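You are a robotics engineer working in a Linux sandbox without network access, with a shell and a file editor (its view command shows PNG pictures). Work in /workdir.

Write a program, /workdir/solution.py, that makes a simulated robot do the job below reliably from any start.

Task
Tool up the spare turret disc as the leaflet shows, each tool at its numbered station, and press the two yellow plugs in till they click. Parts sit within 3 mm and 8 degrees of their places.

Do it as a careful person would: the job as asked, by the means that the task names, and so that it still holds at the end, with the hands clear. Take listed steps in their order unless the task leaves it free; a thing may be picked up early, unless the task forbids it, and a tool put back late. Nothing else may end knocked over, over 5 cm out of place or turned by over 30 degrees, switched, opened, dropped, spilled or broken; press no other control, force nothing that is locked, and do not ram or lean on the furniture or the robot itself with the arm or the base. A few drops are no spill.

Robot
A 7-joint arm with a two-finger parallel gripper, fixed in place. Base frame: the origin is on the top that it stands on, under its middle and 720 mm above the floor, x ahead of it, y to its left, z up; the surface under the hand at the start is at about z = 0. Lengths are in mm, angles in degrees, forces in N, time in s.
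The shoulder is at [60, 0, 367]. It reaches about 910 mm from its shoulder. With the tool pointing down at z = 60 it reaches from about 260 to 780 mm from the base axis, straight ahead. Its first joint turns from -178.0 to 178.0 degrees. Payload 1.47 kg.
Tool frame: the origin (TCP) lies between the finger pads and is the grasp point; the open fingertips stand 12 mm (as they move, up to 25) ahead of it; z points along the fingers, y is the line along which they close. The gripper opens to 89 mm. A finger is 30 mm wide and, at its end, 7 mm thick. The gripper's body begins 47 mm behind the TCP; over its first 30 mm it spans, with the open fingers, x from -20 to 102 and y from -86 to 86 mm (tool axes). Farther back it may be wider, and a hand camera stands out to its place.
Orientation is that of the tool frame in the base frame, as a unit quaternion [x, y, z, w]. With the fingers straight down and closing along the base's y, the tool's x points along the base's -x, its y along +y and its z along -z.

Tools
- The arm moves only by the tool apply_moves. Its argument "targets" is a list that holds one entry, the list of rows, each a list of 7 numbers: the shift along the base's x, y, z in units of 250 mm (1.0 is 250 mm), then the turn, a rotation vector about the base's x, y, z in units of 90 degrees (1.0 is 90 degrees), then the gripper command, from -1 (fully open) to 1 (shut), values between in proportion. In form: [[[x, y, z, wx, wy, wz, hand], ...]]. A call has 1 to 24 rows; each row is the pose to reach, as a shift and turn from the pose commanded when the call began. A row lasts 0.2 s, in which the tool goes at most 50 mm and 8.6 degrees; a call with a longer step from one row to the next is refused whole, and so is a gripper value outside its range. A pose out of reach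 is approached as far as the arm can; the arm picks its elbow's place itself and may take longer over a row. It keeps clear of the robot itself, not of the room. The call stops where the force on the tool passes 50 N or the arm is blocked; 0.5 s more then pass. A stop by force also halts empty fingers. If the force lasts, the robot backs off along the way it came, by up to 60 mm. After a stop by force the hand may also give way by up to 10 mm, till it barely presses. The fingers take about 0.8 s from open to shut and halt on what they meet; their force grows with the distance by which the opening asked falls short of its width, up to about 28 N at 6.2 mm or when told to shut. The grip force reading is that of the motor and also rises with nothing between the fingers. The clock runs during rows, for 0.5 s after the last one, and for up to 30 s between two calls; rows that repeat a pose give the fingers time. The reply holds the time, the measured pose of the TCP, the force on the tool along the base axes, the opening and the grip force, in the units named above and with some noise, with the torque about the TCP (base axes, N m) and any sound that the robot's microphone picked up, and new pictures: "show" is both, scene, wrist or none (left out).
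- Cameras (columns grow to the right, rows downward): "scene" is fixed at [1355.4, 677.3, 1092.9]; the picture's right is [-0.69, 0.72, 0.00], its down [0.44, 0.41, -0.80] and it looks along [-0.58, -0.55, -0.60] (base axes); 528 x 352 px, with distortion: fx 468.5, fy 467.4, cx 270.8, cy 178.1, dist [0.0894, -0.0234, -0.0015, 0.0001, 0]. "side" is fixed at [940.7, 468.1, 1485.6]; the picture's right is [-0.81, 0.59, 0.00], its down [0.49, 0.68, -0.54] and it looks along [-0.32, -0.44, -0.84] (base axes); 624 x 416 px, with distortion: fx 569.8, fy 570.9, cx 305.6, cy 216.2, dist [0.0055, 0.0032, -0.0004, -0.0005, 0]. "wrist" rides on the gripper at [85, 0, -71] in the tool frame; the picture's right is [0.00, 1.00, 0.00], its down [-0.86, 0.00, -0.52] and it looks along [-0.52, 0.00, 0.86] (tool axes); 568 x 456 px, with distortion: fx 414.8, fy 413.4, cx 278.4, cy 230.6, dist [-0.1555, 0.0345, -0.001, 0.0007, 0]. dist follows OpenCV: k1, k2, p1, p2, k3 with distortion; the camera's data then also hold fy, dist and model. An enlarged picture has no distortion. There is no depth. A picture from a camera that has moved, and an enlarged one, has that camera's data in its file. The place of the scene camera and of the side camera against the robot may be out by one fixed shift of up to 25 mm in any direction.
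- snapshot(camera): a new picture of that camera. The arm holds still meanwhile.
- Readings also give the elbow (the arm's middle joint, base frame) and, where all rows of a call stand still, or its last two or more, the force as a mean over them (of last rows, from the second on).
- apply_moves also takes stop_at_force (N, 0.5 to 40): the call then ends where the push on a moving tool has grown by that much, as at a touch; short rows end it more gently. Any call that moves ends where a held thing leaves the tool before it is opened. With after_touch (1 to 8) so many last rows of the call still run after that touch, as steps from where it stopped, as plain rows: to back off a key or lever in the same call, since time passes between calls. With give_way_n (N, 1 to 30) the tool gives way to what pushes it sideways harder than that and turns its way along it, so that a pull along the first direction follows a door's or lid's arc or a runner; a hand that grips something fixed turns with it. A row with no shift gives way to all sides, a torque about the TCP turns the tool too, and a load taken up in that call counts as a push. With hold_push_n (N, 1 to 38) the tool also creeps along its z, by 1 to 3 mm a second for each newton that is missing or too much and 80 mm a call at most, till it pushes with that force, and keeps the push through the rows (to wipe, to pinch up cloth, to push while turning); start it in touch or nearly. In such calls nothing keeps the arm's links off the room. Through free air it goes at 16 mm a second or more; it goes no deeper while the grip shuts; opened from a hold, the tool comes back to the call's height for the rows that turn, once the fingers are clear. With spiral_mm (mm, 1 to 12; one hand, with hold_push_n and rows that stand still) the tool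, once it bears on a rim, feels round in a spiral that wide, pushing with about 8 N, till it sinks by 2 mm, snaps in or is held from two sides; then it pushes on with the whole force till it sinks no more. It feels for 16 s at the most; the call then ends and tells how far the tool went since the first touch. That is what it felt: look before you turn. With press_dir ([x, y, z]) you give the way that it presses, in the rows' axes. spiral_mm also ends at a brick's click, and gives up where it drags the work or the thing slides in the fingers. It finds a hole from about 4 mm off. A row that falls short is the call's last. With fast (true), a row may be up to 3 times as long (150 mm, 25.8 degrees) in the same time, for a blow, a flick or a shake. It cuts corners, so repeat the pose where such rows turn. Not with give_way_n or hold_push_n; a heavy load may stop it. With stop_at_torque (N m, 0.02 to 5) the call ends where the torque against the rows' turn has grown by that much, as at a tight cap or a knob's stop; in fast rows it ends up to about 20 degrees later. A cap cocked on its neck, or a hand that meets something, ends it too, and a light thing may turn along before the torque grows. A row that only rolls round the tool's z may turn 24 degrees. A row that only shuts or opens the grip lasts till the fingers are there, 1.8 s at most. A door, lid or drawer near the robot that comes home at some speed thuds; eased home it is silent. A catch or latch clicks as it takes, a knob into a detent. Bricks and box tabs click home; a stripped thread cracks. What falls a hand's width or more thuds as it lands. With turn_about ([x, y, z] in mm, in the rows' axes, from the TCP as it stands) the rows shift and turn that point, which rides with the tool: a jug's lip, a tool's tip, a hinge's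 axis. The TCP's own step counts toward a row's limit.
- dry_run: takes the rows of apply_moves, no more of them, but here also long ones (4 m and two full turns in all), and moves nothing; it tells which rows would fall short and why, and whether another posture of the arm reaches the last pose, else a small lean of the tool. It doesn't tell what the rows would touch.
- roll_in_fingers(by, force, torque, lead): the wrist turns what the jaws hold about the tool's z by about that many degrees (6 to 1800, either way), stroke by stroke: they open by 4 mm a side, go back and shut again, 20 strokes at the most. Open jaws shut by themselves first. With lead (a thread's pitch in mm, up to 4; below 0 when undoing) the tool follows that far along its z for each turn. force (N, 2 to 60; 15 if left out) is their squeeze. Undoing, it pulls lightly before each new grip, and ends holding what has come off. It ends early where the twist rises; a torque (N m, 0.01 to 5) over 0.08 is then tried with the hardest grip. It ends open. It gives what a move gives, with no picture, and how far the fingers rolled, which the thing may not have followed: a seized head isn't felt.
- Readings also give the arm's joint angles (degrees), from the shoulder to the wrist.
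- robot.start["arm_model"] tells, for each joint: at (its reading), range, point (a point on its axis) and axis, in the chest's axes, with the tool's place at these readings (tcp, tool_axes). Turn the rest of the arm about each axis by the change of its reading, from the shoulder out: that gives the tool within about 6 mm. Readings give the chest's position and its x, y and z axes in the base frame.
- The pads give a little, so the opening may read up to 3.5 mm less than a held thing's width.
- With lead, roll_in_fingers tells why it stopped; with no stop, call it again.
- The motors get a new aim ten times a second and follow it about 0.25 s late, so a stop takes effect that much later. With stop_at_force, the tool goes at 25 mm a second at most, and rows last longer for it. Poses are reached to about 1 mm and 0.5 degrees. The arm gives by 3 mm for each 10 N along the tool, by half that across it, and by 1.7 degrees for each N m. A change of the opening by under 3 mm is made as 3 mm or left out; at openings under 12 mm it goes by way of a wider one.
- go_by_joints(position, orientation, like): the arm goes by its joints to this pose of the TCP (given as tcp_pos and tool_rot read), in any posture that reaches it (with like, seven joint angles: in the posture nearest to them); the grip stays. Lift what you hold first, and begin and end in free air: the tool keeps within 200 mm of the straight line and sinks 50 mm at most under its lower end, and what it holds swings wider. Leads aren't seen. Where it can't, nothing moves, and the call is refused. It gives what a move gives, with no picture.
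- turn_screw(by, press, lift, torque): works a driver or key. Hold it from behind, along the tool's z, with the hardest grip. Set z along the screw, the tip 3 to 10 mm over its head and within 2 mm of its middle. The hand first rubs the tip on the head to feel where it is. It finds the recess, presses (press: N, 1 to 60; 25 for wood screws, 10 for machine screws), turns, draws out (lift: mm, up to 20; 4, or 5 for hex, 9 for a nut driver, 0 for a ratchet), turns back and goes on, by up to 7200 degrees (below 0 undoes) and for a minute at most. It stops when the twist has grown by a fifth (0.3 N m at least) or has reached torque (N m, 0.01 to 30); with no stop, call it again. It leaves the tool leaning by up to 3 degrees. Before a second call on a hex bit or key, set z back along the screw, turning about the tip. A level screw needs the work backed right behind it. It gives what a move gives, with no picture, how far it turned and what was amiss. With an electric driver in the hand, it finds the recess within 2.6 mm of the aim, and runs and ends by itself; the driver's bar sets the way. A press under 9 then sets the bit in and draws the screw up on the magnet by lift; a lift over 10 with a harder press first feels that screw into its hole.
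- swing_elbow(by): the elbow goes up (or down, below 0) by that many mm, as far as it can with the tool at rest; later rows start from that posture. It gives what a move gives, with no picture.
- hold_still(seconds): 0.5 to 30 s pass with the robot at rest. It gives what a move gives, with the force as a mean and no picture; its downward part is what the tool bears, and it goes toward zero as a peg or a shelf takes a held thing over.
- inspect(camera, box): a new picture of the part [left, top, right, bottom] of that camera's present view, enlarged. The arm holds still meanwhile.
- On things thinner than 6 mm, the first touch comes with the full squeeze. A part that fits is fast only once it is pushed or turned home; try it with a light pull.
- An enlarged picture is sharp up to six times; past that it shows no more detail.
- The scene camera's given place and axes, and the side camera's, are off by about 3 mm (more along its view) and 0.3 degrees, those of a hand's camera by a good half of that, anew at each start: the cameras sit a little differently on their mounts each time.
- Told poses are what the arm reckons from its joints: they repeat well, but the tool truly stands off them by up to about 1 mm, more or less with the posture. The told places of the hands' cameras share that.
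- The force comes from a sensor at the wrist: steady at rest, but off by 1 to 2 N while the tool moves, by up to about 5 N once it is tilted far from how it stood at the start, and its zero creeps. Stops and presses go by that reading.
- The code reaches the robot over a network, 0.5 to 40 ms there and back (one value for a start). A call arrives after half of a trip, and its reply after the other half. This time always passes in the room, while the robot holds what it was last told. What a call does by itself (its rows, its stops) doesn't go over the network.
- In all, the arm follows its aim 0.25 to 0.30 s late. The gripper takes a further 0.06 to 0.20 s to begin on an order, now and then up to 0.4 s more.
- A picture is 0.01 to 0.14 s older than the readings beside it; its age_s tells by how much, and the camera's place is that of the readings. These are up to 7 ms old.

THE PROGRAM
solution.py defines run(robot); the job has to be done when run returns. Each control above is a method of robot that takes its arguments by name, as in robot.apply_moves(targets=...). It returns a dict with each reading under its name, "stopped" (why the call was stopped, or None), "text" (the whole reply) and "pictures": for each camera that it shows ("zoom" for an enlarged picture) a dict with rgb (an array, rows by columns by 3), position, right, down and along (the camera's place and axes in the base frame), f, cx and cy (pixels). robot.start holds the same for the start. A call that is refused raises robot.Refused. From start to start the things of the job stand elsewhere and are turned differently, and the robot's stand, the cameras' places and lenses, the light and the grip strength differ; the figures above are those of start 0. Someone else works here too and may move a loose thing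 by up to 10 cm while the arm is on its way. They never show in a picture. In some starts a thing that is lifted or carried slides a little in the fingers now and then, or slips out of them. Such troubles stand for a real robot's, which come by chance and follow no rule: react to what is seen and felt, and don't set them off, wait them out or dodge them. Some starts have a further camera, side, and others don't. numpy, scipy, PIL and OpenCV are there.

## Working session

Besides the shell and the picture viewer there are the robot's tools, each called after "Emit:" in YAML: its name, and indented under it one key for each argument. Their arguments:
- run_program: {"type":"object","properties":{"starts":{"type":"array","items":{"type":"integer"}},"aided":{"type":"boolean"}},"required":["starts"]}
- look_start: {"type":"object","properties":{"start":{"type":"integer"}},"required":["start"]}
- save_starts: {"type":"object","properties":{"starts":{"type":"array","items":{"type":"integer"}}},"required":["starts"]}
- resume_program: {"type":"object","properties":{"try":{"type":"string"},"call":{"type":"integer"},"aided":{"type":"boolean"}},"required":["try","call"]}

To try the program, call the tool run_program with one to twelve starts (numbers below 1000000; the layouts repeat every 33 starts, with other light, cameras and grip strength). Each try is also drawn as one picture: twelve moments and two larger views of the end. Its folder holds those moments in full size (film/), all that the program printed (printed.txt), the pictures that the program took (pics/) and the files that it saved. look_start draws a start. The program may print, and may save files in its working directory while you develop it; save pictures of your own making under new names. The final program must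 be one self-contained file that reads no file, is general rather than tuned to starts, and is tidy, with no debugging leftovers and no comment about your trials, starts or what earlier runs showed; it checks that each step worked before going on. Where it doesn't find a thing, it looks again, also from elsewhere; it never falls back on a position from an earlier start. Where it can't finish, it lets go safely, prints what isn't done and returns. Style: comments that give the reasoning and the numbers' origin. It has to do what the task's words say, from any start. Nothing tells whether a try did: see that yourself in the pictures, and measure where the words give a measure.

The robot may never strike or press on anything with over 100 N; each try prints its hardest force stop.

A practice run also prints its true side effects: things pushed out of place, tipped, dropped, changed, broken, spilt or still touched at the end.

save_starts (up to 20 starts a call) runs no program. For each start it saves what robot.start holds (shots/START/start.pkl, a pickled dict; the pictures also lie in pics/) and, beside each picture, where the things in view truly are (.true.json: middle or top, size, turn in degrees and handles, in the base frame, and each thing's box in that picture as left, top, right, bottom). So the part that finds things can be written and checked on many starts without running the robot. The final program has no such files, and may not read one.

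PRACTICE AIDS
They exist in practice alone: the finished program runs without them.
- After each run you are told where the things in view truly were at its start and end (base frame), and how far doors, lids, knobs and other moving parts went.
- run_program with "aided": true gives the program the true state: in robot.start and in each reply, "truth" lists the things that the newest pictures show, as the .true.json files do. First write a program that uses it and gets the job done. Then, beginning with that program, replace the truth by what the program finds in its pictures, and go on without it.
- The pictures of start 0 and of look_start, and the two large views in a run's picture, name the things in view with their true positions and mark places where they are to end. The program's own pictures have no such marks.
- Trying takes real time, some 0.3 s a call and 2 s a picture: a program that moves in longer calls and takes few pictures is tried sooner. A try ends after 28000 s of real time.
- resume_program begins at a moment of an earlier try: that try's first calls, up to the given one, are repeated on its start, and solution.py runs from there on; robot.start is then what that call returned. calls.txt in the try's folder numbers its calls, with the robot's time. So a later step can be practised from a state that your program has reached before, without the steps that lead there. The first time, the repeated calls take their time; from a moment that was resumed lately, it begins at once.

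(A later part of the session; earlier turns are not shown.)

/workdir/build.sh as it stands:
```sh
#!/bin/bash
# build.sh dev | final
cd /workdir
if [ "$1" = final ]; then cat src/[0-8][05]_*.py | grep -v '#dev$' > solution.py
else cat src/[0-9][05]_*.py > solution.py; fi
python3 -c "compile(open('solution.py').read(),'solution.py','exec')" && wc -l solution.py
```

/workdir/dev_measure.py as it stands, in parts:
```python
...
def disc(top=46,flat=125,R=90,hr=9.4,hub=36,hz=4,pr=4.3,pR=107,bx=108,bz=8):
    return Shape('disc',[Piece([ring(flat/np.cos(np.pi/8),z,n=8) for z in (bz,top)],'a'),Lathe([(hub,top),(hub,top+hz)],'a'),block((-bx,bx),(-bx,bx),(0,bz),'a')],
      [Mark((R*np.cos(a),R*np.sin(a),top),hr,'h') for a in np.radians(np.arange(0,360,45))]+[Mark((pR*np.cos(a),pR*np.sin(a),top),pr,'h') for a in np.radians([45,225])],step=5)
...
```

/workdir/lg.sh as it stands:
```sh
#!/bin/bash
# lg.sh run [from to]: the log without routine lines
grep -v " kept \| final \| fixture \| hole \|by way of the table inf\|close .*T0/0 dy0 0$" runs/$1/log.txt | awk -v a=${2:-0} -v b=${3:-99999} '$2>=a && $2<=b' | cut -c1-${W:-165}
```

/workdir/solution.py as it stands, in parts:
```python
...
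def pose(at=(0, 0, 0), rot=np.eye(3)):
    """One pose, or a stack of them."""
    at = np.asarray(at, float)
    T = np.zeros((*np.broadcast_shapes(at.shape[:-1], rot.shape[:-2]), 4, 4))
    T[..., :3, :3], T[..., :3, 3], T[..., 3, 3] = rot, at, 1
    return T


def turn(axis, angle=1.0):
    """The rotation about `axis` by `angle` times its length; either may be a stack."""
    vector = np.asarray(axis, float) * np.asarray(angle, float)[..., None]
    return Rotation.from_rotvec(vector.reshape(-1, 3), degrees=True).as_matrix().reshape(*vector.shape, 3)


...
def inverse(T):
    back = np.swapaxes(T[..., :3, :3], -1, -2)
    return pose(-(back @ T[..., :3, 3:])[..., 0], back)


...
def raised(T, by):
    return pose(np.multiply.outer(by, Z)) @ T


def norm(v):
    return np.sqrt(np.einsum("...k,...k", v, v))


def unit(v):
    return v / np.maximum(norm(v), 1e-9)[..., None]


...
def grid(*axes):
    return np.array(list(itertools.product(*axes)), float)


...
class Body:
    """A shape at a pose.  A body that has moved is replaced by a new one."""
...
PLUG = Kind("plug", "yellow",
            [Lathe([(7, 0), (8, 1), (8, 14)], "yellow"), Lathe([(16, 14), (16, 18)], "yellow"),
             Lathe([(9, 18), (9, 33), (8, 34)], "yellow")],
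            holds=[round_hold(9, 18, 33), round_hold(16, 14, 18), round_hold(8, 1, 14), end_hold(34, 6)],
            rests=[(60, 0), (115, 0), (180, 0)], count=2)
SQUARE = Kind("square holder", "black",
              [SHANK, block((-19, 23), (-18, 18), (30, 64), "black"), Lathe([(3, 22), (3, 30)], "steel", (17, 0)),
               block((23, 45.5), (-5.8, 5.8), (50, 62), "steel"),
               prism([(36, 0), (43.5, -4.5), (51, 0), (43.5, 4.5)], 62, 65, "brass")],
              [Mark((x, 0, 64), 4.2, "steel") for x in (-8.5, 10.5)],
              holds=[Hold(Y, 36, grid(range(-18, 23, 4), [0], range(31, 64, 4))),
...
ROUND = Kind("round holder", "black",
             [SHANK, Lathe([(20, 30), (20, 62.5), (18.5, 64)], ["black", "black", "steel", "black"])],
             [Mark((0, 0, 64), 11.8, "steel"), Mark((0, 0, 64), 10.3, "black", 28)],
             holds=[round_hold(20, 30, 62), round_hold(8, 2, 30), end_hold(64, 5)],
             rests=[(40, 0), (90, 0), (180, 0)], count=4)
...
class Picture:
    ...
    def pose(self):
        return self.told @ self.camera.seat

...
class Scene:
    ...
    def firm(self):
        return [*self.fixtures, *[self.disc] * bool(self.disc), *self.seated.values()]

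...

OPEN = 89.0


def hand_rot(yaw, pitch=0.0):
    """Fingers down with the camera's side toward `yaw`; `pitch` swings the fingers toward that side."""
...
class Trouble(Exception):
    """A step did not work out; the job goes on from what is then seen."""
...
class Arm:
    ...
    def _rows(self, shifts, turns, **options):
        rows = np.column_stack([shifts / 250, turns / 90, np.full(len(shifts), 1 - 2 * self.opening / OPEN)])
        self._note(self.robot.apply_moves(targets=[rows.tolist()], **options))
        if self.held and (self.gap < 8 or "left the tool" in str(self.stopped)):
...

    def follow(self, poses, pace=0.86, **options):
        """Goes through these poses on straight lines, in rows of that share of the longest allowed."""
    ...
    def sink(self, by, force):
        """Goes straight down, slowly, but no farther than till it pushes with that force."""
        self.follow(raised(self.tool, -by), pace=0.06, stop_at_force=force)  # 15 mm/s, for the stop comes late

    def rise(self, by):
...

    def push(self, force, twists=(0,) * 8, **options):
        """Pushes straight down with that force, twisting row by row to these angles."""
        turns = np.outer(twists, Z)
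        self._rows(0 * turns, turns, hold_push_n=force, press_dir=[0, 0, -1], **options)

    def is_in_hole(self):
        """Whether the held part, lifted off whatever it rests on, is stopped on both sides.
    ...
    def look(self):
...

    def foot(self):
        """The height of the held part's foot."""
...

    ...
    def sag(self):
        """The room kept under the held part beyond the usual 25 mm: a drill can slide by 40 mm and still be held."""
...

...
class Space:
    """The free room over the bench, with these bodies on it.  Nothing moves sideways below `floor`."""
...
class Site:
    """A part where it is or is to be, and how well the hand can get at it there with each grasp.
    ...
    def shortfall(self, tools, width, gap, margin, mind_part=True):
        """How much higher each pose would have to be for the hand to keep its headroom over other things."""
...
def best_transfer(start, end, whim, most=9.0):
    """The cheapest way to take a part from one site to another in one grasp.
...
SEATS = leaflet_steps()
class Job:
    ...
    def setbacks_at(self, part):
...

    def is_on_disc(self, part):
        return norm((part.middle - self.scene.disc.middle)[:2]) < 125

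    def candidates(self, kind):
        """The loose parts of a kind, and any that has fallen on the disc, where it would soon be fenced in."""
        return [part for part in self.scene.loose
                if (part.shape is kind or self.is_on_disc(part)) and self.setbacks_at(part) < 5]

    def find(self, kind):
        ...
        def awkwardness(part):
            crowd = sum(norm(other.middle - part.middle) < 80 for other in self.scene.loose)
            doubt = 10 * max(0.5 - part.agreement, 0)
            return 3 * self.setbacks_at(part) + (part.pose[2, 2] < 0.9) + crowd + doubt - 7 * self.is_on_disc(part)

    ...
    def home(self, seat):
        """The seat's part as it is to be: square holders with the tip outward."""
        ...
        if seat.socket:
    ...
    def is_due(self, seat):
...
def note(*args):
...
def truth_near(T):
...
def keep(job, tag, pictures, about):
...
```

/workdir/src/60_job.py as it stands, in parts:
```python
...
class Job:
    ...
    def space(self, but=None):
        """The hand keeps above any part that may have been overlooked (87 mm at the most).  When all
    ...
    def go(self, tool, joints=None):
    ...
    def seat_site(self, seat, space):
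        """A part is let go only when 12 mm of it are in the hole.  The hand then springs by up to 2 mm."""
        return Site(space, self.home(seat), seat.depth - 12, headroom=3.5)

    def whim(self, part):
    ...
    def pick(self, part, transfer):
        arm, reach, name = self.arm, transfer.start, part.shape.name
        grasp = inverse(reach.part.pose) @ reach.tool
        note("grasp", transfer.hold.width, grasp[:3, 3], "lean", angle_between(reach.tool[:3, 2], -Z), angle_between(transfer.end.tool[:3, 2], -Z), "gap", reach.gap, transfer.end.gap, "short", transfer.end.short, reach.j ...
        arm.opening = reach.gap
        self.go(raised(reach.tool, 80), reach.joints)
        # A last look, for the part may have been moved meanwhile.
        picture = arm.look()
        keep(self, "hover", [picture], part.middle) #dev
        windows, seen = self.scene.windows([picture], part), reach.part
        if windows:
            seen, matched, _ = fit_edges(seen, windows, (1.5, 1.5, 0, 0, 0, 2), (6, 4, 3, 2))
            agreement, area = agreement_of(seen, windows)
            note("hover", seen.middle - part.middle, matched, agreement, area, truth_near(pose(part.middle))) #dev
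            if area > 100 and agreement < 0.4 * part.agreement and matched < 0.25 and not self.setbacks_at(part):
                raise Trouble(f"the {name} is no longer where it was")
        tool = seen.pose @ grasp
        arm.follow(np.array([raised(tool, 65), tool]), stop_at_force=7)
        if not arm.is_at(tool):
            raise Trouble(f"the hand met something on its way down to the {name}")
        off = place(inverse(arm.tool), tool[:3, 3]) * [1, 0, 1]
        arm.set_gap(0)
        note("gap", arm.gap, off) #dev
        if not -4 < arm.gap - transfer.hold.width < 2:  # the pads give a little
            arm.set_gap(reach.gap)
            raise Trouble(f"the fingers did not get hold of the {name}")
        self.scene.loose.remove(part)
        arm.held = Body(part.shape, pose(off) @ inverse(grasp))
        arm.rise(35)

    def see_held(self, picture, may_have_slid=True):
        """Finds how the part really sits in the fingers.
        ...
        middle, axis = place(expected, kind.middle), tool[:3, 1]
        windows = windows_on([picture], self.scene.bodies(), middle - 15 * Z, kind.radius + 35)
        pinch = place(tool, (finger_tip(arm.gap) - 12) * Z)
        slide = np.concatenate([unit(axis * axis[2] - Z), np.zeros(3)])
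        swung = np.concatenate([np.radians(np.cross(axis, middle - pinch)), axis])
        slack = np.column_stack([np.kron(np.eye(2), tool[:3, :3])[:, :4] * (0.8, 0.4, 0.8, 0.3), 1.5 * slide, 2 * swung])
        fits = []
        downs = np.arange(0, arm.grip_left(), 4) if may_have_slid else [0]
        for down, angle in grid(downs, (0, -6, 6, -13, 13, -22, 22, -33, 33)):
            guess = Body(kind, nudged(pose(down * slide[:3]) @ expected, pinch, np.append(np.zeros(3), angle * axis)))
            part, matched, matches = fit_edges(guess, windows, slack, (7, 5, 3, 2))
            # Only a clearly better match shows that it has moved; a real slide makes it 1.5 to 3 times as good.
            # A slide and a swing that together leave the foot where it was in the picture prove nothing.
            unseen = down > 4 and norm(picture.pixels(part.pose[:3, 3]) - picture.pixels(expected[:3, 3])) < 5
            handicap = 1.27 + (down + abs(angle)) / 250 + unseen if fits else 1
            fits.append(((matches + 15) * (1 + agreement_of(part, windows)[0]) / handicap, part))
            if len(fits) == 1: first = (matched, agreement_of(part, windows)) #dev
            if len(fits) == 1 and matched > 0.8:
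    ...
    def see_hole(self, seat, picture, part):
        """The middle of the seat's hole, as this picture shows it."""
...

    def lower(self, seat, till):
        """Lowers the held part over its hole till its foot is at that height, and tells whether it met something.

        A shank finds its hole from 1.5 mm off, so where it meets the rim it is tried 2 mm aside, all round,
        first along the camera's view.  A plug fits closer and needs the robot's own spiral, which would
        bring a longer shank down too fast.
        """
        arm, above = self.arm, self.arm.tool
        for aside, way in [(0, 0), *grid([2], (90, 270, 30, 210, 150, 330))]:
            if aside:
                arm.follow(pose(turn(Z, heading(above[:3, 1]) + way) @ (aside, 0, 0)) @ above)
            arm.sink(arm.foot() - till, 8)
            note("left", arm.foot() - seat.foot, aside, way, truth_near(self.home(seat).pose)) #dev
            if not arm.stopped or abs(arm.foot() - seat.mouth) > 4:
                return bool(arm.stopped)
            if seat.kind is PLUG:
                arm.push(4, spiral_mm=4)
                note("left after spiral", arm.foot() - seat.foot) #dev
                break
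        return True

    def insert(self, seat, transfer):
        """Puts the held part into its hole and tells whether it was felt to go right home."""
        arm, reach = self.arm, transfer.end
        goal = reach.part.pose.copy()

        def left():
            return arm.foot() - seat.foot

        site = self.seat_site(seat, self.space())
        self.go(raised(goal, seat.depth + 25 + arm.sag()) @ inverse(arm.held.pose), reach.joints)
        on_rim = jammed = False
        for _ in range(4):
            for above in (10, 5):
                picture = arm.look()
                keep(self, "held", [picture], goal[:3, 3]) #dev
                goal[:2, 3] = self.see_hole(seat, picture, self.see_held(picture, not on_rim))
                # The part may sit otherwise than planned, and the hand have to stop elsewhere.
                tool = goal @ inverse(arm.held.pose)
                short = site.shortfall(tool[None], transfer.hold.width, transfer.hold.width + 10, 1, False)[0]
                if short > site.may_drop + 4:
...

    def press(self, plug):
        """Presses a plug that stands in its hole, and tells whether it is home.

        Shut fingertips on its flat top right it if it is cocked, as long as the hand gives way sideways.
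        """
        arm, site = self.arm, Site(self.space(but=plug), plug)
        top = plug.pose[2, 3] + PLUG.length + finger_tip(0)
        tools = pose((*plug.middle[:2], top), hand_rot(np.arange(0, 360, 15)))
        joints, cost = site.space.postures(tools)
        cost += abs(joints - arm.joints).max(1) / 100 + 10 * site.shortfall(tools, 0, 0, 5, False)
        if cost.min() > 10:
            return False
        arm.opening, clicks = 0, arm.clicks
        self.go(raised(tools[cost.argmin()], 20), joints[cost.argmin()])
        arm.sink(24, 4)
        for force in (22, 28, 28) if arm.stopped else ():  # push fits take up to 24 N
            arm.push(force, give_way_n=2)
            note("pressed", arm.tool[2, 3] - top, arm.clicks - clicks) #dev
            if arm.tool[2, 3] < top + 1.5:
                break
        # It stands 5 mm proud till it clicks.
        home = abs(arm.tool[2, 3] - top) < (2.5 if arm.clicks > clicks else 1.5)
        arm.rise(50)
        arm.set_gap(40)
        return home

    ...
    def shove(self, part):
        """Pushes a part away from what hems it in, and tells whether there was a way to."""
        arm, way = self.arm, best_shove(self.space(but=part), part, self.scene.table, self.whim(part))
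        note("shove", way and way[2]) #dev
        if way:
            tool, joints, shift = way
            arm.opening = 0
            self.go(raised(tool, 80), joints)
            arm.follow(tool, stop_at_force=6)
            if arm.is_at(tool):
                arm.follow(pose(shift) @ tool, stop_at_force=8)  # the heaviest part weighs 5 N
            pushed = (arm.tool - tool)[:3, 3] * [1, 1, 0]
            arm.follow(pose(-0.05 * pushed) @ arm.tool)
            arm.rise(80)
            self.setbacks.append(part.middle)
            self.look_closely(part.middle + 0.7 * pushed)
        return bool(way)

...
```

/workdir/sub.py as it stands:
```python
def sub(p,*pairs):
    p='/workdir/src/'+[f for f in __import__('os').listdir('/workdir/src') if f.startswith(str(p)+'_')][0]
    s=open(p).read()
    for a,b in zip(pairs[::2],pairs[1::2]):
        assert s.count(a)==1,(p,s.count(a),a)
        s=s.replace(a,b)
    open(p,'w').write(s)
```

```bash
cd /workdir && python3 - <<'EOF'
from sub import sub
sub(60, '''    def is_on_disc(self, part):
        return norm((part.middle - self.scene.disc.middle)[:2]) < 125

    def candidates(self, kind):
        """The loose parts of a kind, and any that has fallen on the disc, where it would soon be fenced in."""
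        return [part for part in self.scene.loose
                if (part.shape is kind or self.is_on_disc(part)) and self.setbacks_at(part) < 5]
''', '''    @lru_cache(64)
    def is_urgent(self, part):
        """Whether a part has fallen on the disc, or stands so near it that the holders to come would fence it in."""
        def cost_among(more):
            site = Site(Space(self.arm.kinematics, self.scene.firm() + more, 0), part)
            return best_transfer(site, site, np.zeros).cost

        away = norm((part.middle - self.scene.disc.middle)[:2])
        holders = [self.home(seat) for seat in SEATS if seat.kind in (SQUARE, ROUND) and self.is_due(seat)]
        if away < 125 or away > 230 or not holders:
            return away < 125
        later = cost_among(holders)
        return later > 6 and later > cost_among([]) + 2

    def candidates(self, kind):
        """The loose parts of a kind, and any other that has to be moved while it can."""
        return [part for part in self.scene.loose
                if (part.shape is kind or self.is_urgent(part)) and self.setbacks_at(part) < 5]
''', '7 * self.is_on_disc(part)', '7 * self.is_urgent(part)')
EOF
grep -n "is_on_disc" src/*.py t*.py; cat > exp_off.py <<'EOF'

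# experiment: aim 2.5 mm off at the first go, to practise the search for the hole
_see_hole = Job.see_hole; _N = Counter()
def _off_hole(self, seat, picture, part):
    _N[seat] += 1
    off = turn(Z, 77 * SEATS.index(seat) + self.scene.disc.pose[0, 3] * 1000)[:2, 0] * 2.5 * (_N[seat] <= 2)
    return _see_hole(self, seat, picture, part) + off
Job.see_hole = _off_hole
EOF
./build.sh dev; cat exp_off.py >> solution.py
```

```text
2231 solution.py
```

Emit:
run_program:
  starts: [55,58]
  aided: true

```text
start 55: the program ran to its end; ended at 1243 s after 808 calls; force stops 0; side effects: none; picture: runs/032_start55/film.png
truly, at the start (base frame, mm): round tool holder middle [555.0, -330.0, 32.0], turned 118.0 degrees; brass reducing sleeve middle [154.0, -87.0, 19.0], turned -67.0 degrees; spot drill middle [7.0, -236.0, 45.0], turned 180.0 degrees; round tool holder middle [592.0, -95.0, 32.0], turned 172.0 degrees; brass reducing sleeve middle [63.0, -164.0, 25.0], turned 180.0 degrees; twist drill middle [119.0, -236.0, 66.0], turned 180.0 degrees; round tool holder middle [321.0, 12.0, 32.0], turned 146.0 degrees; brass reducing sleeve middle [107.0, -323.0, 19.0], turned -151.0 degrees; countersink middle [-90.0, -336.0, 44.0], turned -134.0 degrees; round tool holder middle [666.0, -299.0, 32.0], turned -45.0 degrees; brass reducing sleeve middle [49.0, -344.0, 19.0], turned 80.0 degrees; thread tap middle [63.0, -236.0, 56.0], turned 180.0 degrees; square turning holder middle [564.0, -415.0, 33.0], turned 9.0 degrees; square turning holder middle [530.0, -10.0, 33.0], turned -76.0 degrees; yellow blanking plug middle [618.0, -240.0, 39.0], turned 180.0 degrees; yellow blanking plug middle [684.0, -240.0, 39.0], turned 180.0 degrees
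truly, at the end (base frame, mm): round tool holder middle [390.0, -230.0, 52.0], turned 135.0 degrees; brass reducing sleeve middle [209.0, -231.0, 77.0], turned -135.0 degrees; spot drill middle [299.0, -141.0, 96.0], turned -113.0 degrees; round tool holder middle [300.0, -140.0, 52.0], turned -135.0 degrees; brass reducing sleeve middle [390.0, -231.0, 77.0], turned -135.0 degrees; twist drill middle [209.0, -231.0, 117.0], turned -168.0 degrees; round tool holder middle [210.0, -230.0, 52.0], turned 75.0 degrees; brass reducing sleeve middle [301.0, -319.0, 77.0], turned -134.0 degrees; countersink middle [300.0, -319.0, 100.0], turned -87.0 degrees; round tool holder middle [300.0, -320.0, 52.0], turned -44.0 degrees; brass reducing sleeve middle [299.0, -141.0, 77.0], turned 135.0 degrees; thread tap middle [390.0, -230.0, 107.0], turned -75.0 degrees; square turning holder middle [226.0, -156.0, 53.0], turned 135.0 degrees; square turning holder middle [374.0, -304.0, 53.0], turned -45.0 degrees; yellow blanking plug middle [236.0, -294.0, 53.0], turned 147.0 degrees; yellow blanking plug middle [364.0, -167.0, 53.0], turned 159.0 degrees
round holder at station 5: the round holder did not go into its hole
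round holder at station 1: the round holder did not go into its hole
round holder at station 3: the round holder slipped out of the fingers
sleeve at station 5: the sleeve slipped out of the fingers
The disc is tooled up.

start 58: the program ran to its end; ended at 880 s after 521 calls; force stops 0; side effects: none; picture: runs/032_start58/film.png
truly, at the start (base frame, mm): round tool holder middle [561.0, 414.0, 32.0], turned 91.0 degrees; brass reducing sleeve middle [438.0, -67.0, 19.0], turned -148.0 degrees; spot drill middle [207.0, -127.0, 45.0], turned -135.0 degrees; round tool holder middle [740.0, 311.0, 32.0], turned 171.0 degrees; twist drill middle [286.0, -47.0, 66.0], turned -135.0 degrees; round tool holder middle [384.0, 331.0, 32.0], turned -20.0 degrees; brass reducing sleeve middle [301.0, -187.0, 19.0], turned 39.0 degrees; countersink middle [481.0, -133.0, 44.0], turned -1.0 degrees; round tool holder middle [596.0, 564.0, 32.0], turned 158.0 degrees; thread tap middle [247.0, -87.0, 56.0], turned -135.0 degrees; square turning holder middle [291.0, 168.0, 33.0], turned -83.0 degrees; square turning holder middle [643.0, 185.0, 14.0], turned -30.0 degrees; yellow blanking plug middle [642.0, 303.0, 39.0], turned -135.0 degrees; yellow blanking plug middle [689.0, 349.0, 39.0], turned -135.0 degrees
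truly, at the end (base frame, mm): round tool holder middle [346.0, 148.0, 52.0], turned 165.0 degrees; brass reducing sleeve middle [474.0, 148.0, 77.0], turned -41.0 degrees; spot drill middle [347.0, 149.0, 96.0], turned -44.0 degrees; round tool holder middle [474.0, 148.0, 52.0], turned 81.0 degrees; brass reducing sleeve middle [347.0, 148.0, 77.0], turned -111.0 degrees; twist drill middle [347.0, 21.0, 117.0], turned -125.0 degrees; round tool holder middle [474.0, 21.0, 52.0], turned -48.0 degrees; brass reducing sleeve middle [473.0, 22.0, 77.0], turned 72.0 degrees; countersink middle [473.0, 22.0, 100.0], turned 14.0 degrees; round tool holder middle [347.0, 21.0, 52.0], turned -126.0 degrees; brass reducing sleeve middle [347.0, 21.0, 77.0], turned 148.0 degrees; thread tap middle [474.0, 148.0, 107.0], turned -40.0 degrees; square turning holder middle [305.0, 85.0, 53.0], turned 180.0 degrees; square turning holder middle [515.0, 85.0, 53.0], turned 0.0 degrees; yellow blanking plug middle [410.0, -5.0, 53.0], turned -156.0 degrees; yellow blanking plug middle [410.0, 175.0, 53.0], turned -139.0 degrees
round holder at station 7: the round holder has turned too far in the fingers
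The disc is tooled up.
```

```bash
cd /workdir && grep -h "====\| left\|TROUBLE\|feel" runs/032_start58/log.txt | cut -c1-110 | awk '{ if ($3=="====") printf "\n%s %s %s: ", $2,$4,$NF; else if ($3=="left" && $4!="after") printf "%s(%s) ", $4, $6; else if ($4=="after") printf "%s=%s ", $5,$6; else printf "%s:%s ", $3, $4 }' | cut -c1-400; echo; grep -h "====\| left\|TROUBLE\|feel" runs/032_start55/log.txt | cut -c1-110 | awk '{ if ($3=="====") printf "\n%s %s %s: ", $2,$4,$NF; else if ($3=="left" && $4!="after") printf "%s(%s) ", $4, $6; else if ($4=="after") printf "%s=%s ", $5,$6; else printf "%s:%s ", $3, $4 }' | cut -c1-500
```

```text
52.2 plug 4: 12.49(0) spiral=5.39 
129.4 plug 8: 12.57(0) spiral=8.77 
170.2 square 2: 27.74(0) 29.74(90.00) 27.96(270.00) 2.08(30.00) 
208.6 square 6: 28.94(0) 2.94(90.00) 
253.0 round 5: 0.15(0) 
289.9 round 1: 30.11(0) 30.11(90.00) 30.71(270.00) 31.81(30.00) 31.31(210.00) 31.01(150.00) 32.21(330.00) feel:5.78 feel:-6.46 -0.16(0) 
351.6 round 7: 28.40(0) 27.09(90.00) 29.39(270.00) 28.09(30.00) 29.18(210.00) 28.57(150.00) 27.63(330.00) feel:4.67 feel:-4.42 TROUBLE:the 
422.7 round 7: 1.75(0) 
460.5 round 3: 28.62(0) 27.78(90.00) 30.44(270.00) 2.24(30.00) 
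520.9 sleeve 5: 7.45(0) 
555.9 sleeve 1: 9.15(0) feel:-0.12 feel:-2.04 
601.4 sleeve 7: 25.50(0) 25.90(90.00) 7.60(270.00) 
645.2 sleeve 3: 7.44(0) 
688.3 countersink 5: 1.36(0) 
723.1 spot 1: 40.91(0) 40.39(90.00) 41.01(270.00) 40.60(30.00) 40.91(210.00) 40.89(150.00) 40.62(330.00) feel:5.27 feel:-5.59 0.38(0) 
795.8 thread 7: 2.80(0) 
837.0 twist 3: 1.32(0) 


43.9 plug 4: 
107.5 plug 4: 12.76(0) spiral=8.98 
156.5 plug 8: 10.10(0) spiral=3.20 
204.2 square 2: 29.25(0) 29.03(90.00) 26.86(270.00) 28.88(30.00) 29.03(210.00) 28.93(150.00) 26.77(330.00) feel:4.81 feel:-4.88 1.43(0) 
268.9 square 6: 27.87(0) 29.52(90.00) 29.52(270.00) -0.70(30.00) 
310.6 round 5: 29.69(0) 29.49(90.00) 29.89(270.00) 29.39(30.00) 29.29(210.00) 28.59(150.00) 26.60(330.00) feel:4.47 feel:-4.31 13.24(0) feel:4.40 feel:-5.16 28.45(0) 28.25(90.00) 29.25(270.00) 28.44(30.00) 29.24(210.00) 29.24(150.00) 29.04(330.00) feel:4.59 feel:-5.15 28.28(0) 28.17(90.00) 29.28(270.00) 28.17(30.00) 29.47(210.00) 29.47(150.00) 29.07(330.00) feel:4.28 feel:-4.78 TROUBLE:the 
437.9 round 5: -0.08(0) 
472.8 round 1: 29.73(0) 30.13(90.00) 29.93(270.00) 29.83(30.00) 29.13(210.00) 28.63(150.00) 28.63(330.00) feel:5.48 feel:-5.28 29.33(0) 13.52(90.00) feel:5.26 feel:-4.83 28.68(0) 28.68(90.00) 28.28(270.00) 28.98(30.00) 28.59(210.00) 28.48(150.00) 28.88(330.00) feel:5.49 feel:-5.42 27.95(0) 28.95(90.00) 27.75(270.00) 28.55(30.00) 28.15(210.00) 28.15(150.00) 28.04(330.00) feel:5.96 feel:-5.60 TROUBLE:the 
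595.6 round 1: -0.04(0) 
630.1 round 7: 
685.3 round 7: 28.12(0) 29.70(90.00) 3.44(270.00) 
731.0 round 3: ..:stopped TROUBLE:the 
763.7 round 3: 28.45(0) 29.86(90.00) 30.01(270.00) 0.37(30.00) 
801.5 sleeve 5: ..:stopped TROUBLE:the 
827.3 sleeve 5: 8.79(0) 
860.6 sleeve 1: 8.63(0) 
894.6 sleeve 7: 24.26(0) 25.66(90.00) 25.06(270.00) 25.06(30.00) 24.26(210.00) 22.96(150.00) 24.66(330.00) feel:5.42 feel:-5.32 1.41(0) 
964.7 sleeve 3: 24.95(0) 26.15(90.00) 5.85(270.00) 
1005.7 countersink 5: 0.94(0) 
1044.1 spot 1: 41.24(0) 41.13(90.00) 41.54(270.00) 41.03(30.00) 41.53(210.00) 41.03(150.00) 41.13(330.00) feel:4.75 feel:-4.67 37.86(0) 37.46(90.00) 37.76(270.00) 37.36(30.00) 36.96(210.00) 35.46(150.00) feel:4.74 feel:-5.38 27.21(0) feel:0.92 feel:-2.76 twist=9.81 
1137.8 thread 7: 39.86(0) 40.06(90.00) 40.16(270.00) 39.86(30.00) 39.76(210.00) 39.26(150.00) 39.39(330.00) feel:4.87 feel:-4.60 -2.35(0) 
1200.8 twist 3: 0.88(0) 
```

```bash
cd /workdir && W=175 ./lg.sh 032_start55 310 436 | grep -v "stopped in\|feel" | sed 's/round \[/r[/' | head -70
```

```text
173  310.6 after True 0.93 1741.93 square[374.0, -304.0, 53.0] y-45 T0
173  310.6 ==== round holder at station 5
177  316.3     close round holder [321  12  32] e[-0.2 -0.3 -0.0] T0/0 dy0 (3086.18 0.82 0.80)
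177  316.3 direct 1.02
177  316.3 grasp 40 [-0.9 -0.0 58.0] lean 7.50 7.50 gap 58.00 58.00 short 1.09 [2 11 1 164 1 13 2] [-51 21 -2 137 -5 29 -18]
179  321.6 hover [0.0 0.0 0.0] 0.84 0.76 1789.22 r[321.0, 12.0, 32.0] y146 T0
181  327.4 gap 39.90 [-0.1 -0.0 -0.4]
186  333.3 held (0.75 (0.77 1363.68)) choice 0 1.00 moved [-0.1 0.1 -0.1] -0.12 ERR [-0.0 0.1 -0.1] T0/0
188  335.9 held (0.73 (0.82 1442.99)) choice 0 1.00 moved [-0.1 0.0 -0.0] -0.01 ERR [-1.0 0.5 -0.3] T0/0
189  337.4 aim [-0.4 0.2] short 1.39 
190  339.0 left 29.69 0 0 r[298.0, -318.0, 92.0] y117 T0
192  341.5 left 29.49 2.00 90.00 r[298.0, -318.0, 92.0] y117 T0
194  343.9 left 29.89 2.00 270.00 r[298.0, -318.0, 92.0] y117 T0
196  346.3 left 29.39 2.00 30.00 r[298.0, -318.0, 92.0] y117 T0
198  348.8 left 29.29 2.00 210.00 r[298.0, -318.0, 92.0] y117 T0
200  351.2 left 28.59 2.00 150.00 r[298.0, -318.0, 92.0] y117 T0
202  353.9 left 26.60 2.00 330.00 r[298.0, -318.0, 92.0] y117 T0
209  361.5 held (0.09 (0.56 1525.35)) choice 0 1.00 moved [1.8 -1.3 -1.3] 4.36 ERR [3.1 -2.6 -0.4] T4/43
211  362.6 held (0.13 (0.60 1383.54)) choice 0 1.00 moved [0.3 -0.4 -0.2] 0.72 ERR [3.7 -3.1 -0.8] T0/47
212  363.5 aim [-0.5 -0.2] short 3.37 
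213  366.1 left 13.24 0 0 r[296.0, -317.0, 93.0] y106 T47
220  373.7 held (0.18 (0.12 1202.03)) choice 0 1.00 moved [1.0 -0.5 -0.6] 2.82 ERR [4.6 -3.3 12.8] T2/72
222  374.7 held (0.20 (0.12 1152.64)) choice 0 1.00 moved [0.3 -0.1 0.3] 0.26 ERR [5.5 -3.7 13.2] T0/75
223  375.7 aim [0.6 -0.2] short 18.82 
224  377.3 left 28.45 0 0 r[294.0, -316.0, 80.0] y82 T75
226  379.8 left 28.25 2.00 90.00 r[294.0, -316.0, 80.0] y82 T75
228  382.2 left 29.25 2.00 270.00 r[294.0, -316.0, 80.0] y82 T75
230  384.7 left 28.44 2.00 30.00 r[294.0, -316.0, 80.0] y82 T75
232  387.2 left 29.24 2.00 210.00 r[294.0, -316.0, 80.0] y82 T75
234  389.7 left 29.24 2.00 150.00 r[294.0, -316.0, 80.0] y82 T75
236  392.1 left 29.04 2.00 330.00 r[294.0, -316.0, 80.0] y82 T75
243  400.2 held (0.20 (0.24 997.72)) choice 0 1.00 moved [0.3 -0.1 0.2] -0.75 ERR [6.1 -4.1 12.8] T1/76
245  401.3 held (0.17 (0.23 1080.60)) choice 0 1.00 moved [0.1 -0.1 0.2] 0.29 ERR [6.6 -4.0 13.0] T0/75
246  402.2 aim [0.4 -0.1] short 18.87 
247  403.8 left 28.28 0 0 r[292.0, -315.0, 79.0] y83 T75
249  406.4 left 28.17 2.00 90.00 r[292.0, -315.0, 79.0] y83 T75
251  408.9 left 29.28 2.00 270.00 r[292.0, -315.0, 79.0] y83 T75
253  411.4 left 28.17 2.00 30.00 r[292.0, -315.0, 79.0] y83 T75
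255  413.9 left 29.47 2.00 210.00 r[292.0, -315.0, 79.0] y83 T75
257  416.1 left 29.47 2.00 150.00 r[292.0, -315.0, 79.0] y83 T75
259  418.6 left 29.07 2.00 330.00 r[292.0, -315.0, 79.0] y83 T75
265  426.5 TROUBLE the round holder did not go into its hole
268  431.0 held (0.17 (0.11 1368.18)) choice 82 1.29 moved [-3.3 -1.5 -37.9] -3.62 ERR [3.4 1.8 -26.0] T3/76
```

```bash
cd /workdir && grep -h -B1 "left after twist" runs/02[3-9]*/log.txt runs/030*/log.txt | grep -v "^--\|\.\. " | awk '{printf "%s %s|", $3=="left"&&$4=="after" ? $5 : "\nL", $4=="after" ? $6 : $4" "$5}' | head -30; echo; cat t17.py
```

```text
spiral 35.05|twist 34.97|twist 34.59|
L 13.07 round|twist 0.97|
L 25.90 square[126.0,|twist 4.56|twist -1.98|
L 23.15 brass|twist 23.05|twist 23.15|
L 18.00 round|twist 8.99|twist 0.29|
L 3.22 square[227.0,|twist -0.90|
L 11.28 round|twist -0.53|
L 34.17 twist|twist 14.20|twist -3.01|
L 4.43 square[308.0,|twist -1.37|
L 20.85 round|twist 18.85|twist 16.11|spiral 6.03|twist -0.19|spiral 34.37|twist 33.94|twist 33.71|
L 10.97 spot|twist 10.47|twist 10.47|
L 2.80 square[374.0,|twist 2.55|twist 1.59|
L 2.20 round|twist 2.10|twist 2.18|
L 2.36 twist|twist 2.25|twist 2.14|
L 2.11 round|twist 2.11|twist 1.81|
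L 7.91 square[227.0,|twist -0.85|
L 28.95 round|twist 28.66|twist 28.75|
L 0.27 True|twist 30.32|twist 30.11|
L 1.77 True|twist 25.17|twist 25.05|
L 1.77 True|twist 40.31|twist 40.31|
L -1.34 True|twist 29.38|twist 29.38|
L 4.32 True|twist 29.16|twist 29.06|
L 4.04 True|twist 25.06|twist 25.06|
L -1.24 True|twist 8.92|twist 0.55|
L -0.61 True|twist 22.04|twist 21.36|
L 0.72 True|twist 5.86|
L 4.31 spot|twist 4.23|twist 4.20|
L 4.31 spot|twist 4.23|twist 4.31|
L 4.34 spot|twist 4.34|twist 4.35|
L 3.90 spot|twist 3.79|twist 3.90|

# regression of see_held: python3 t17.py shard(0/1); env SEL=bad|all
from devlib import *
import devlib, re
_STATE=devlib._STATE
class A: pass
def cases():
    out=[]
    for run in sorted(os.path.basename(r) for r in glob.glob('runs/02[3-9]_*')+glob.glob('runs/0[3-9]?_*')):
        if not os.path.exists(f'runs/{run}/log.txt'): continue
        n=None; prev=-9
        for l in open(f'runs/{run}/log.txt'):
            w=l.split()
            if len(w)>4 and w[2]=='kept' and w[4]=='held': n=int(w[3])
            elif len(w)>4 and w[2]=='held':
                m=float(w[3][1:]); first=n!=prev+1; prev=n
                e=re.search(r'ERR \[(.*?)\]',l); e=np.array(e.group(1).split(),float) if e else None
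                mv=np.array(re.search(r'moved \[(.*?)\]',l).group(1).split(),float)
                if first: out.append((run,n,m,e,mv))
    return out
def run_case(run,n):
    sc,pics,d=kept(run,n)
    j=A(); j.scene=sc; j.arm=Arm.__new__(Arm); j.arm.tool=d['tool']; j.arm.held=d['held']; j.arm.gap=d['shots'][0][1]
    exp=Body(d['held'].shape,pics[0].hand.pose@d['held'].pose)
    th=[t for t in d['truth'] if SH.get(t['name'].split()[0]) is exp.shape and norm(exp.middle-t['centre'])<55]
    t=time.time(); b=Job.see_held(j,pics[0]); t=time.time()-t
    return exp,b,th[-1] if th else None,t,pics[0]
if __name__=='__main__':
    C=cases(); sel=os.environ.get('SEL','bad')
    if sel=='bad': C=[c for c in C if c[2]<0.6 or c[3] is None or norm(c[3])>3 or norm(c[4])>2]
    print(len(C)); T=[]
    for run,n,m,e,mv in C[int(sys.argv[1])::2]:
        exp,b,t,dt,_=run_case(run,n); T.append(dt)
        if t is None: print(run,n,exp.shape.name,'no truth'); continue
        e0,e1=exp.middle-t['centre'],b.middle-t['centre']; tl=angle_between(b.pose[:3,2],Z)
        if norm(e0)>3 or norm(e1)>3 or abs(tl-t['tilt'])>4:
            print('%-12s %3d %-8s m%.2f before %s T%d  after %s T%d  true T%d %s'%(run,n,exp.shape.name[:8],m,fmt(e0),angle_between(exp.pose[:3,2],Z),fmt(e1),tl,t['tilt'],'BAD' if norm(e1)>3.5 or abs(tl-t['tilt'])>5 else ''))
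    print('time',np.mean(T),np.max(T))
```

```bash
cd /workdir && python3 - <<'EOF'
from sub import sub
s=open('src/60_job.py').read()
old=s[s.index('    def lower(self, seat, till):'):s.index('    def press(self, plug):')]
sub(60, old, '''    def lower(self, seat, till):
        """Lowers the held part till its foot is at that height, and tells whether it met something on the way.

        A part that sticks is wiggled for as long as that helps: so a chamfer leads it in, and a square holder's
        pin finds its hole.  A plug fits too closely for that and takes the robot's spiral, which stops
        only at the bottom and could run the fingers into the disc if they held anything else.
        """
        arm = self.arm
        arm.sink(arm.foot() - till, 8)
        note("left", arm.foot() - seat.foot, truth_near(self.home(seat).pose)) #dev
        touched = stuck = bool(arm.stopped)
        if seat.kind is PLUG:
            if touched and abs(arm.foot() - seat.mouth) < 4:
                arm.push(4, spiral_mm=4)
                note("left after spiral", arm.foot() - seat.foot) #dev
            return touched
        for angle in (3, 6):
            for _ in range(2):
                if not (stuck and arm.foot() > till + 4.5 and arm.wiggle(angle)):
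                    break
                arm.sink(arm.foot() - till, 8)
                note("left after wiggle", arm.foot() - seat.foot) #dev
                stuck = arm.stopped
        return touched

    def insert(self, seat, transfer):
        """Puts the held part into its hole and tells whether it was felt to go right home."""
        arm, reach = self.arm, transfer.end
        goal, site = reach.part.pose.copy(), self.seat_site(seat, self.space())
        self.go(raised(goal, seat.depth + 25 + arm.sag()) @ inverse(arm.held.pose), reach.joints)
        on_rim = jammed = False
        for aside in (0, 0, 1.5, -1.5):  # the pictures are least sure along the camera's view
            for above in (10, 5):
                picture = arm.look()
                keep(self, "held", [picture], goal[:3, 3]) #dev
                hole = self.see_hole(seat, picture, self.see_held(picture, not on_rim))
                goal[:2, 3] = hole + aside * unit(np.cross(arm.tool[:3, 1], Z))[:2]
                # The part may sit otherwise than planned, and the hand have to stop elsewhere.
                tool = goal @ inverse(arm.held.pose)
                short = site.shortfall(tool[None], transfer.hold.width, transfer.hold.width + 10, 1, False)[0]
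                if short > site.may_drop + 4:
                    raise Trouble(f"the {seat.kind.name} has turned too far in the fingers")
                arm.follow(raised(tool, seat.depth + above), stop_at_force=8)
            note("aim", (arm.tool @ arm.held.pose - goal)[:2, 3], "short", short, arm.stopped or "") #dev
            touched = self.lower(seat, seat.foot + short - 2.5)
            left = arm.foot() - seat.foot
            # A plug stops 5 mm short till it is pressed, a square holder 8 mm till its pin goes in.
            in_hole = left < 9 or arm.is_in_hole()
            # One that stops short in its hole a second time has more likely slid in the fingers, and is home.
            if in_hole and (left < short + 7 or jammed):
                return abs(left) < 2.5 and short < 2.5
            on_rim, jammed = touched and not in_hole, in_hole
            if on_rim and left > seat.depth + 3:  # it hangs lower than it seemed to
                arm.held = Body(seat.kind, inverse(arm.tool) @ raised(arm.tool @ arm.held.pose, seat.depth - 1 - left))
            arm.rise(seat.depth + 10 if in_hole else 20)
        raise Trouble(f"the {seat.kind.name} did not go into its hole")

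''',
'''        """A part is let go only when 12 mm of it are in the hole.  The hand then springs by up to 2 mm."""
        return Site(space, self.home(seat), seat.depth - 12, headroom=3.5)
''', '''        """A part is let go only when 12 mm of it are in the hole.  The hand aims 2.5 mm too deep, to feel the bottom."""
        return Site(space, self.home(seat), seat.depth - 10, headroom=4.5)
''',
'''        arm.follow(np.array([raised(tool, 65), tool]), stop_at_force=7)
''', '''        arm.follow(raised(tool, 65), stop_at_force=7)
        arm.follow(tool, pace=SLOW if reach.gap < transfer.hold.width + 17 else 0.86, stop_at_force=7)  # slowly if it is narrow
''',
'''            arm.follow(tool, stop_at_force=6)
''', '''            arm.sink(80, 6)
''',
'''        for down, angle in grid(downs, (0, -6, 6, -13, 13, -22, 22, -33, 33)):
''', '''        for down, angle in [*grid(downs, (0, -6, 6, -13, 13, -22, 22, -33, 33)), *grid([0], (-45, 45, -60, 60, -75, 75))]:
''')
sub(40, '''OPEN = 89.0
''', '''OPEN = 89.0
# The pace near things, 12 mm/s.  A stop comes late, and a finger that meets the bench at 16 mm/s can strike with 90 N.
SLOW = 0.048
''', '''        self.follow(raised(self.tool, -by), pace=0.06, stop_at_force=force)  # 15 mm/s, for the stop comes late
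''', '''        self.follow(raised(self.tool, -by), pace=SLOW, stop_at_force=force)
''', '''    def push(self, force, twists=(0,) * 8, **options):
        """Pushes straight down with that force, twisting row by row to these angles."""
        turns = np.outer(twists, Z)
        self._rows(0 * turns, turns, hold_push_n=force, press_dir=[0, 0, -1], **options)
''', '''    def push(self, force, **options):
        """Pushes straight down with that force for 1.6 s."""
        self._rows(np.zeros((8, 3)), np.zeros((8, 3)), hold_push_n=force, press_dir=[0, 0, -1], **options)

    def wiggle(self, angle):
        """Twists the held part to and fro, bearing down on it and giving way sideways, and tells whether it sank.

        The arm is the spring: 3.5 mm make 12 N.
        """
        height, axis = self.tool[2, 3], (self.tool @ self.held.pose - self.tool)[:3, 3] * [1, 1, 0]
        twists = angle * np.array([0, 0.5, 1, 0.5, 0, -0.5, -1, -0.5, 0, 0])
        self._rows(np.outer(np.linspace(2, 3.5, 10), -Z), np.outer(twists, Z), give_way_n=1.5, turn_about=axis.tolist())
        note("wiggle", angle, height - self.tool[2, 3]) #dev
        sank = self.tool[2, 3] < height - 2
        if not sank:
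            self.rise(3.5)
        return sank
''')
EOF
./build.sh dev; sed -i 's/\* 2.5 \*/* 2.0 */; s/2.5 mm off/2 mm off/' exp_off.py; cat exp_off.py >> solution.py
```

```text
2241 solution.py
```

Emit:
run_program:
  starts: [55,59]
  aided: true

```text
start 55: the program ran to its end; ended at 845 s after 496 calls; force stops 0; side effects: none; picture: runs/033_start55/film.png
truly, at the start (base frame, mm): round tool holder middle [555.0, -330.0, 32.0], turned 118.0 degrees; brass reducing sleeve middle [154.0, -87.0, 19.0], turned -67.0 degrees; spot drill middle [7.0, -236.0, 45.0], turned 180.0 degrees; round tool holder middle [592.0, -95.0, 32.0], turned 172.0 degrees; brass reducing sleeve middle [63.0, -164.0, 25.0], turned 180.0 degrees; twist drill middle [119.0, -236.0, 66.0], turned 180.0 degrees; round tool holder middle [321.0, 12.0, 32.0], turned 146.0 degrees; brass reducing sleeve middle [107.0, -323.0, 19.0], turned -151.0 degrees; countersink middle [-90.0, -336.0, 44.0], turned -134.0 degrees; round tool holder middle [666.0, -299.0, 32.0], turned -45.0 degrees; brass reducing sleeve middle [49.0, -344.0, 19.0], turned 80.0 degrees; thread tap middle [63.0, -236.0, 56.0], turned 180.0 degrees; square turning holder middle [564.0, -415.0, 33.0], turned 9.0 degrees; square turning holder middle [530.0, -10.0, 33.0], turned -76.0 degrees; yellow blanking plug middle [618.0, -240.0, 39.0], turned 180.0 degrees; yellow blanking plug middle [684.0, -240.0, 39.0], turned 180.0 degrees
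truly, at the end (base frame, mm): round tool holder middle [300.0, -140.0, 52.0], turned 114.0 degrees; brass reducing sleeve middle [390.0, -231.0, 77.0], turned 135.0 degrees; spot drill middle [300.0, -140.0, 96.0], turned -92.0 degrees; round tool holder middle [390.0, -230.0, 52.0], turned -165.0 degrees; brass reducing sleeve middle [210.0, -230.0, 77.0], turned -163.0 degrees; twist drill middle [210.0, -230.0, 117.0], turned -165.0 degrees; round tool holder middle [300.0, -320.0, 52.0], turned 113.0 degrees; brass reducing sleeve middle [299.0, -140.0, 77.0], turned -121.0 degrees; countersink middle [300.0, -320.0, 100.0], turned -86.0 degrees; round tool holder middle [210.0, -230.0, 52.0], turned -25.0 degrees; brass reducing sleeve middle [299.0, -319.0, 77.0], turned 113.0 degrees; thread tap middle [390.0, -231.0, 107.0], turned -84.0 degrees; square turning holder middle [226.0, -156.0, 53.0], turned 135.0 degrees; square turning holder middle [374.0, -304.0, 53.0], turned -45.0 degrees; yellow blanking plug middle [236.0, -294.0, 53.0], turned 143.0 degrees; yellow blanking plug middle [364.0, -166.0, 53.0], turned 164.0 degrees
plug at station 4: the sleeve slipped out of the fingers
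The disc is tooled up.

start 59: the program ran to its end; ended at 2179 s after 1336 calls; force stops 0; side effects: none; picture: runs/033_start59/film.png
truly, at the start (base frame, mm): round tool holder middle [520.0, -7.0, 32.0], turned -137.0 degrees; brass reducing sleeve middle [302.0, -25.0, 19.0], turned -64.0 degrees; spot drill middle [57.0, -236.0, 45.0], turned 180.0 degrees; round tool holder middle [683.0, -96.0, 32.0], turned 138.0 degrees; brass reducing sleeve middle [264.0, -412.0, 19.0], turned -25.0 degrees; twist drill middle [169.0, -236.0, 66.0], turned 180.0 degrees; round tool holder middle [543.0, -438.0, 32.0], turned -161.0 degrees; brass reducing sleeve middle [146.0, -332.0, 19.0], turned 121.0 degrees; countersink middle [137.0, -424.0, 44.0], turned -41.0 degrees; round tool holder middle [693.0, -376.0, 32.0], turned 6.0 degrees; thread tap middle [113.0, -236.0, 56.0], turned 180.0 degrees; square turning holder middle [527.0, -331.0, 33.0], turned -27.0 degrees; square turning holder middle [805.0, -75.0, 18.0], turned -38.0 degrees; yellow blanking plug middle [668.0, -240.0, 39.0], turned 180.0 degrees; yellow blanking plug middle [734.0, -240.0, 39.0], turned 180.0 degrees
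truly, at the end (base frame, mm): round tool holder middle [260.0, -230.0, 52.0], turned 80.0 degrees; brass reducing sleeve middle [349.0, -319.0, 77.0], turned -119.0 degrees; spot drill middle [350.0, -140.0, 96.0], turned -94.0 degrees; round tool holder middle [350.0, -320.0, 52.0], turned 121.0 degrees; brass reducing sleeve middle [259.0, -230.0, 77.0], turned -10.0 degrees; twist drill middle [259.0, -229.0, 117.0], turned -154.0 degrees; round tool holder middle [440.0, -230.0, 52.0], turned 129.0 degrees; brass reducing sleeve middle [350.0, -140.0, 77.0], turned 166.0 degrees; countersink middle [349.0, -320.0, 100.0], turned 36.0 degrees; round tool holder middle [350.0, -140.0, 52.0], turned 7.0 degrees; brass reducing sleeve middle [440.0, -230.0, 77.0], turned 159.0 degrees; thread tap middle [439.0, -230.0, 107.0], turned 169.0 degrees; square turning holder middle [275.0, -156.0, 53.0], turned 135.0 degrees; square turning holder middle [424.0, -305.0, 53.0], turned -45.0 degrees; yellow blanking plug middle [286.0, -294.0, 53.0], turned 163.0 degrees; yellow blanking plug middle [414.0, -167.0, 53.0], turned 177.0 degrees
round holder at station 1: the fingers did not get hold of the round holder
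round holder at station 7: the round holder slipped out of the fingers
Not done: countersink at station 5
```

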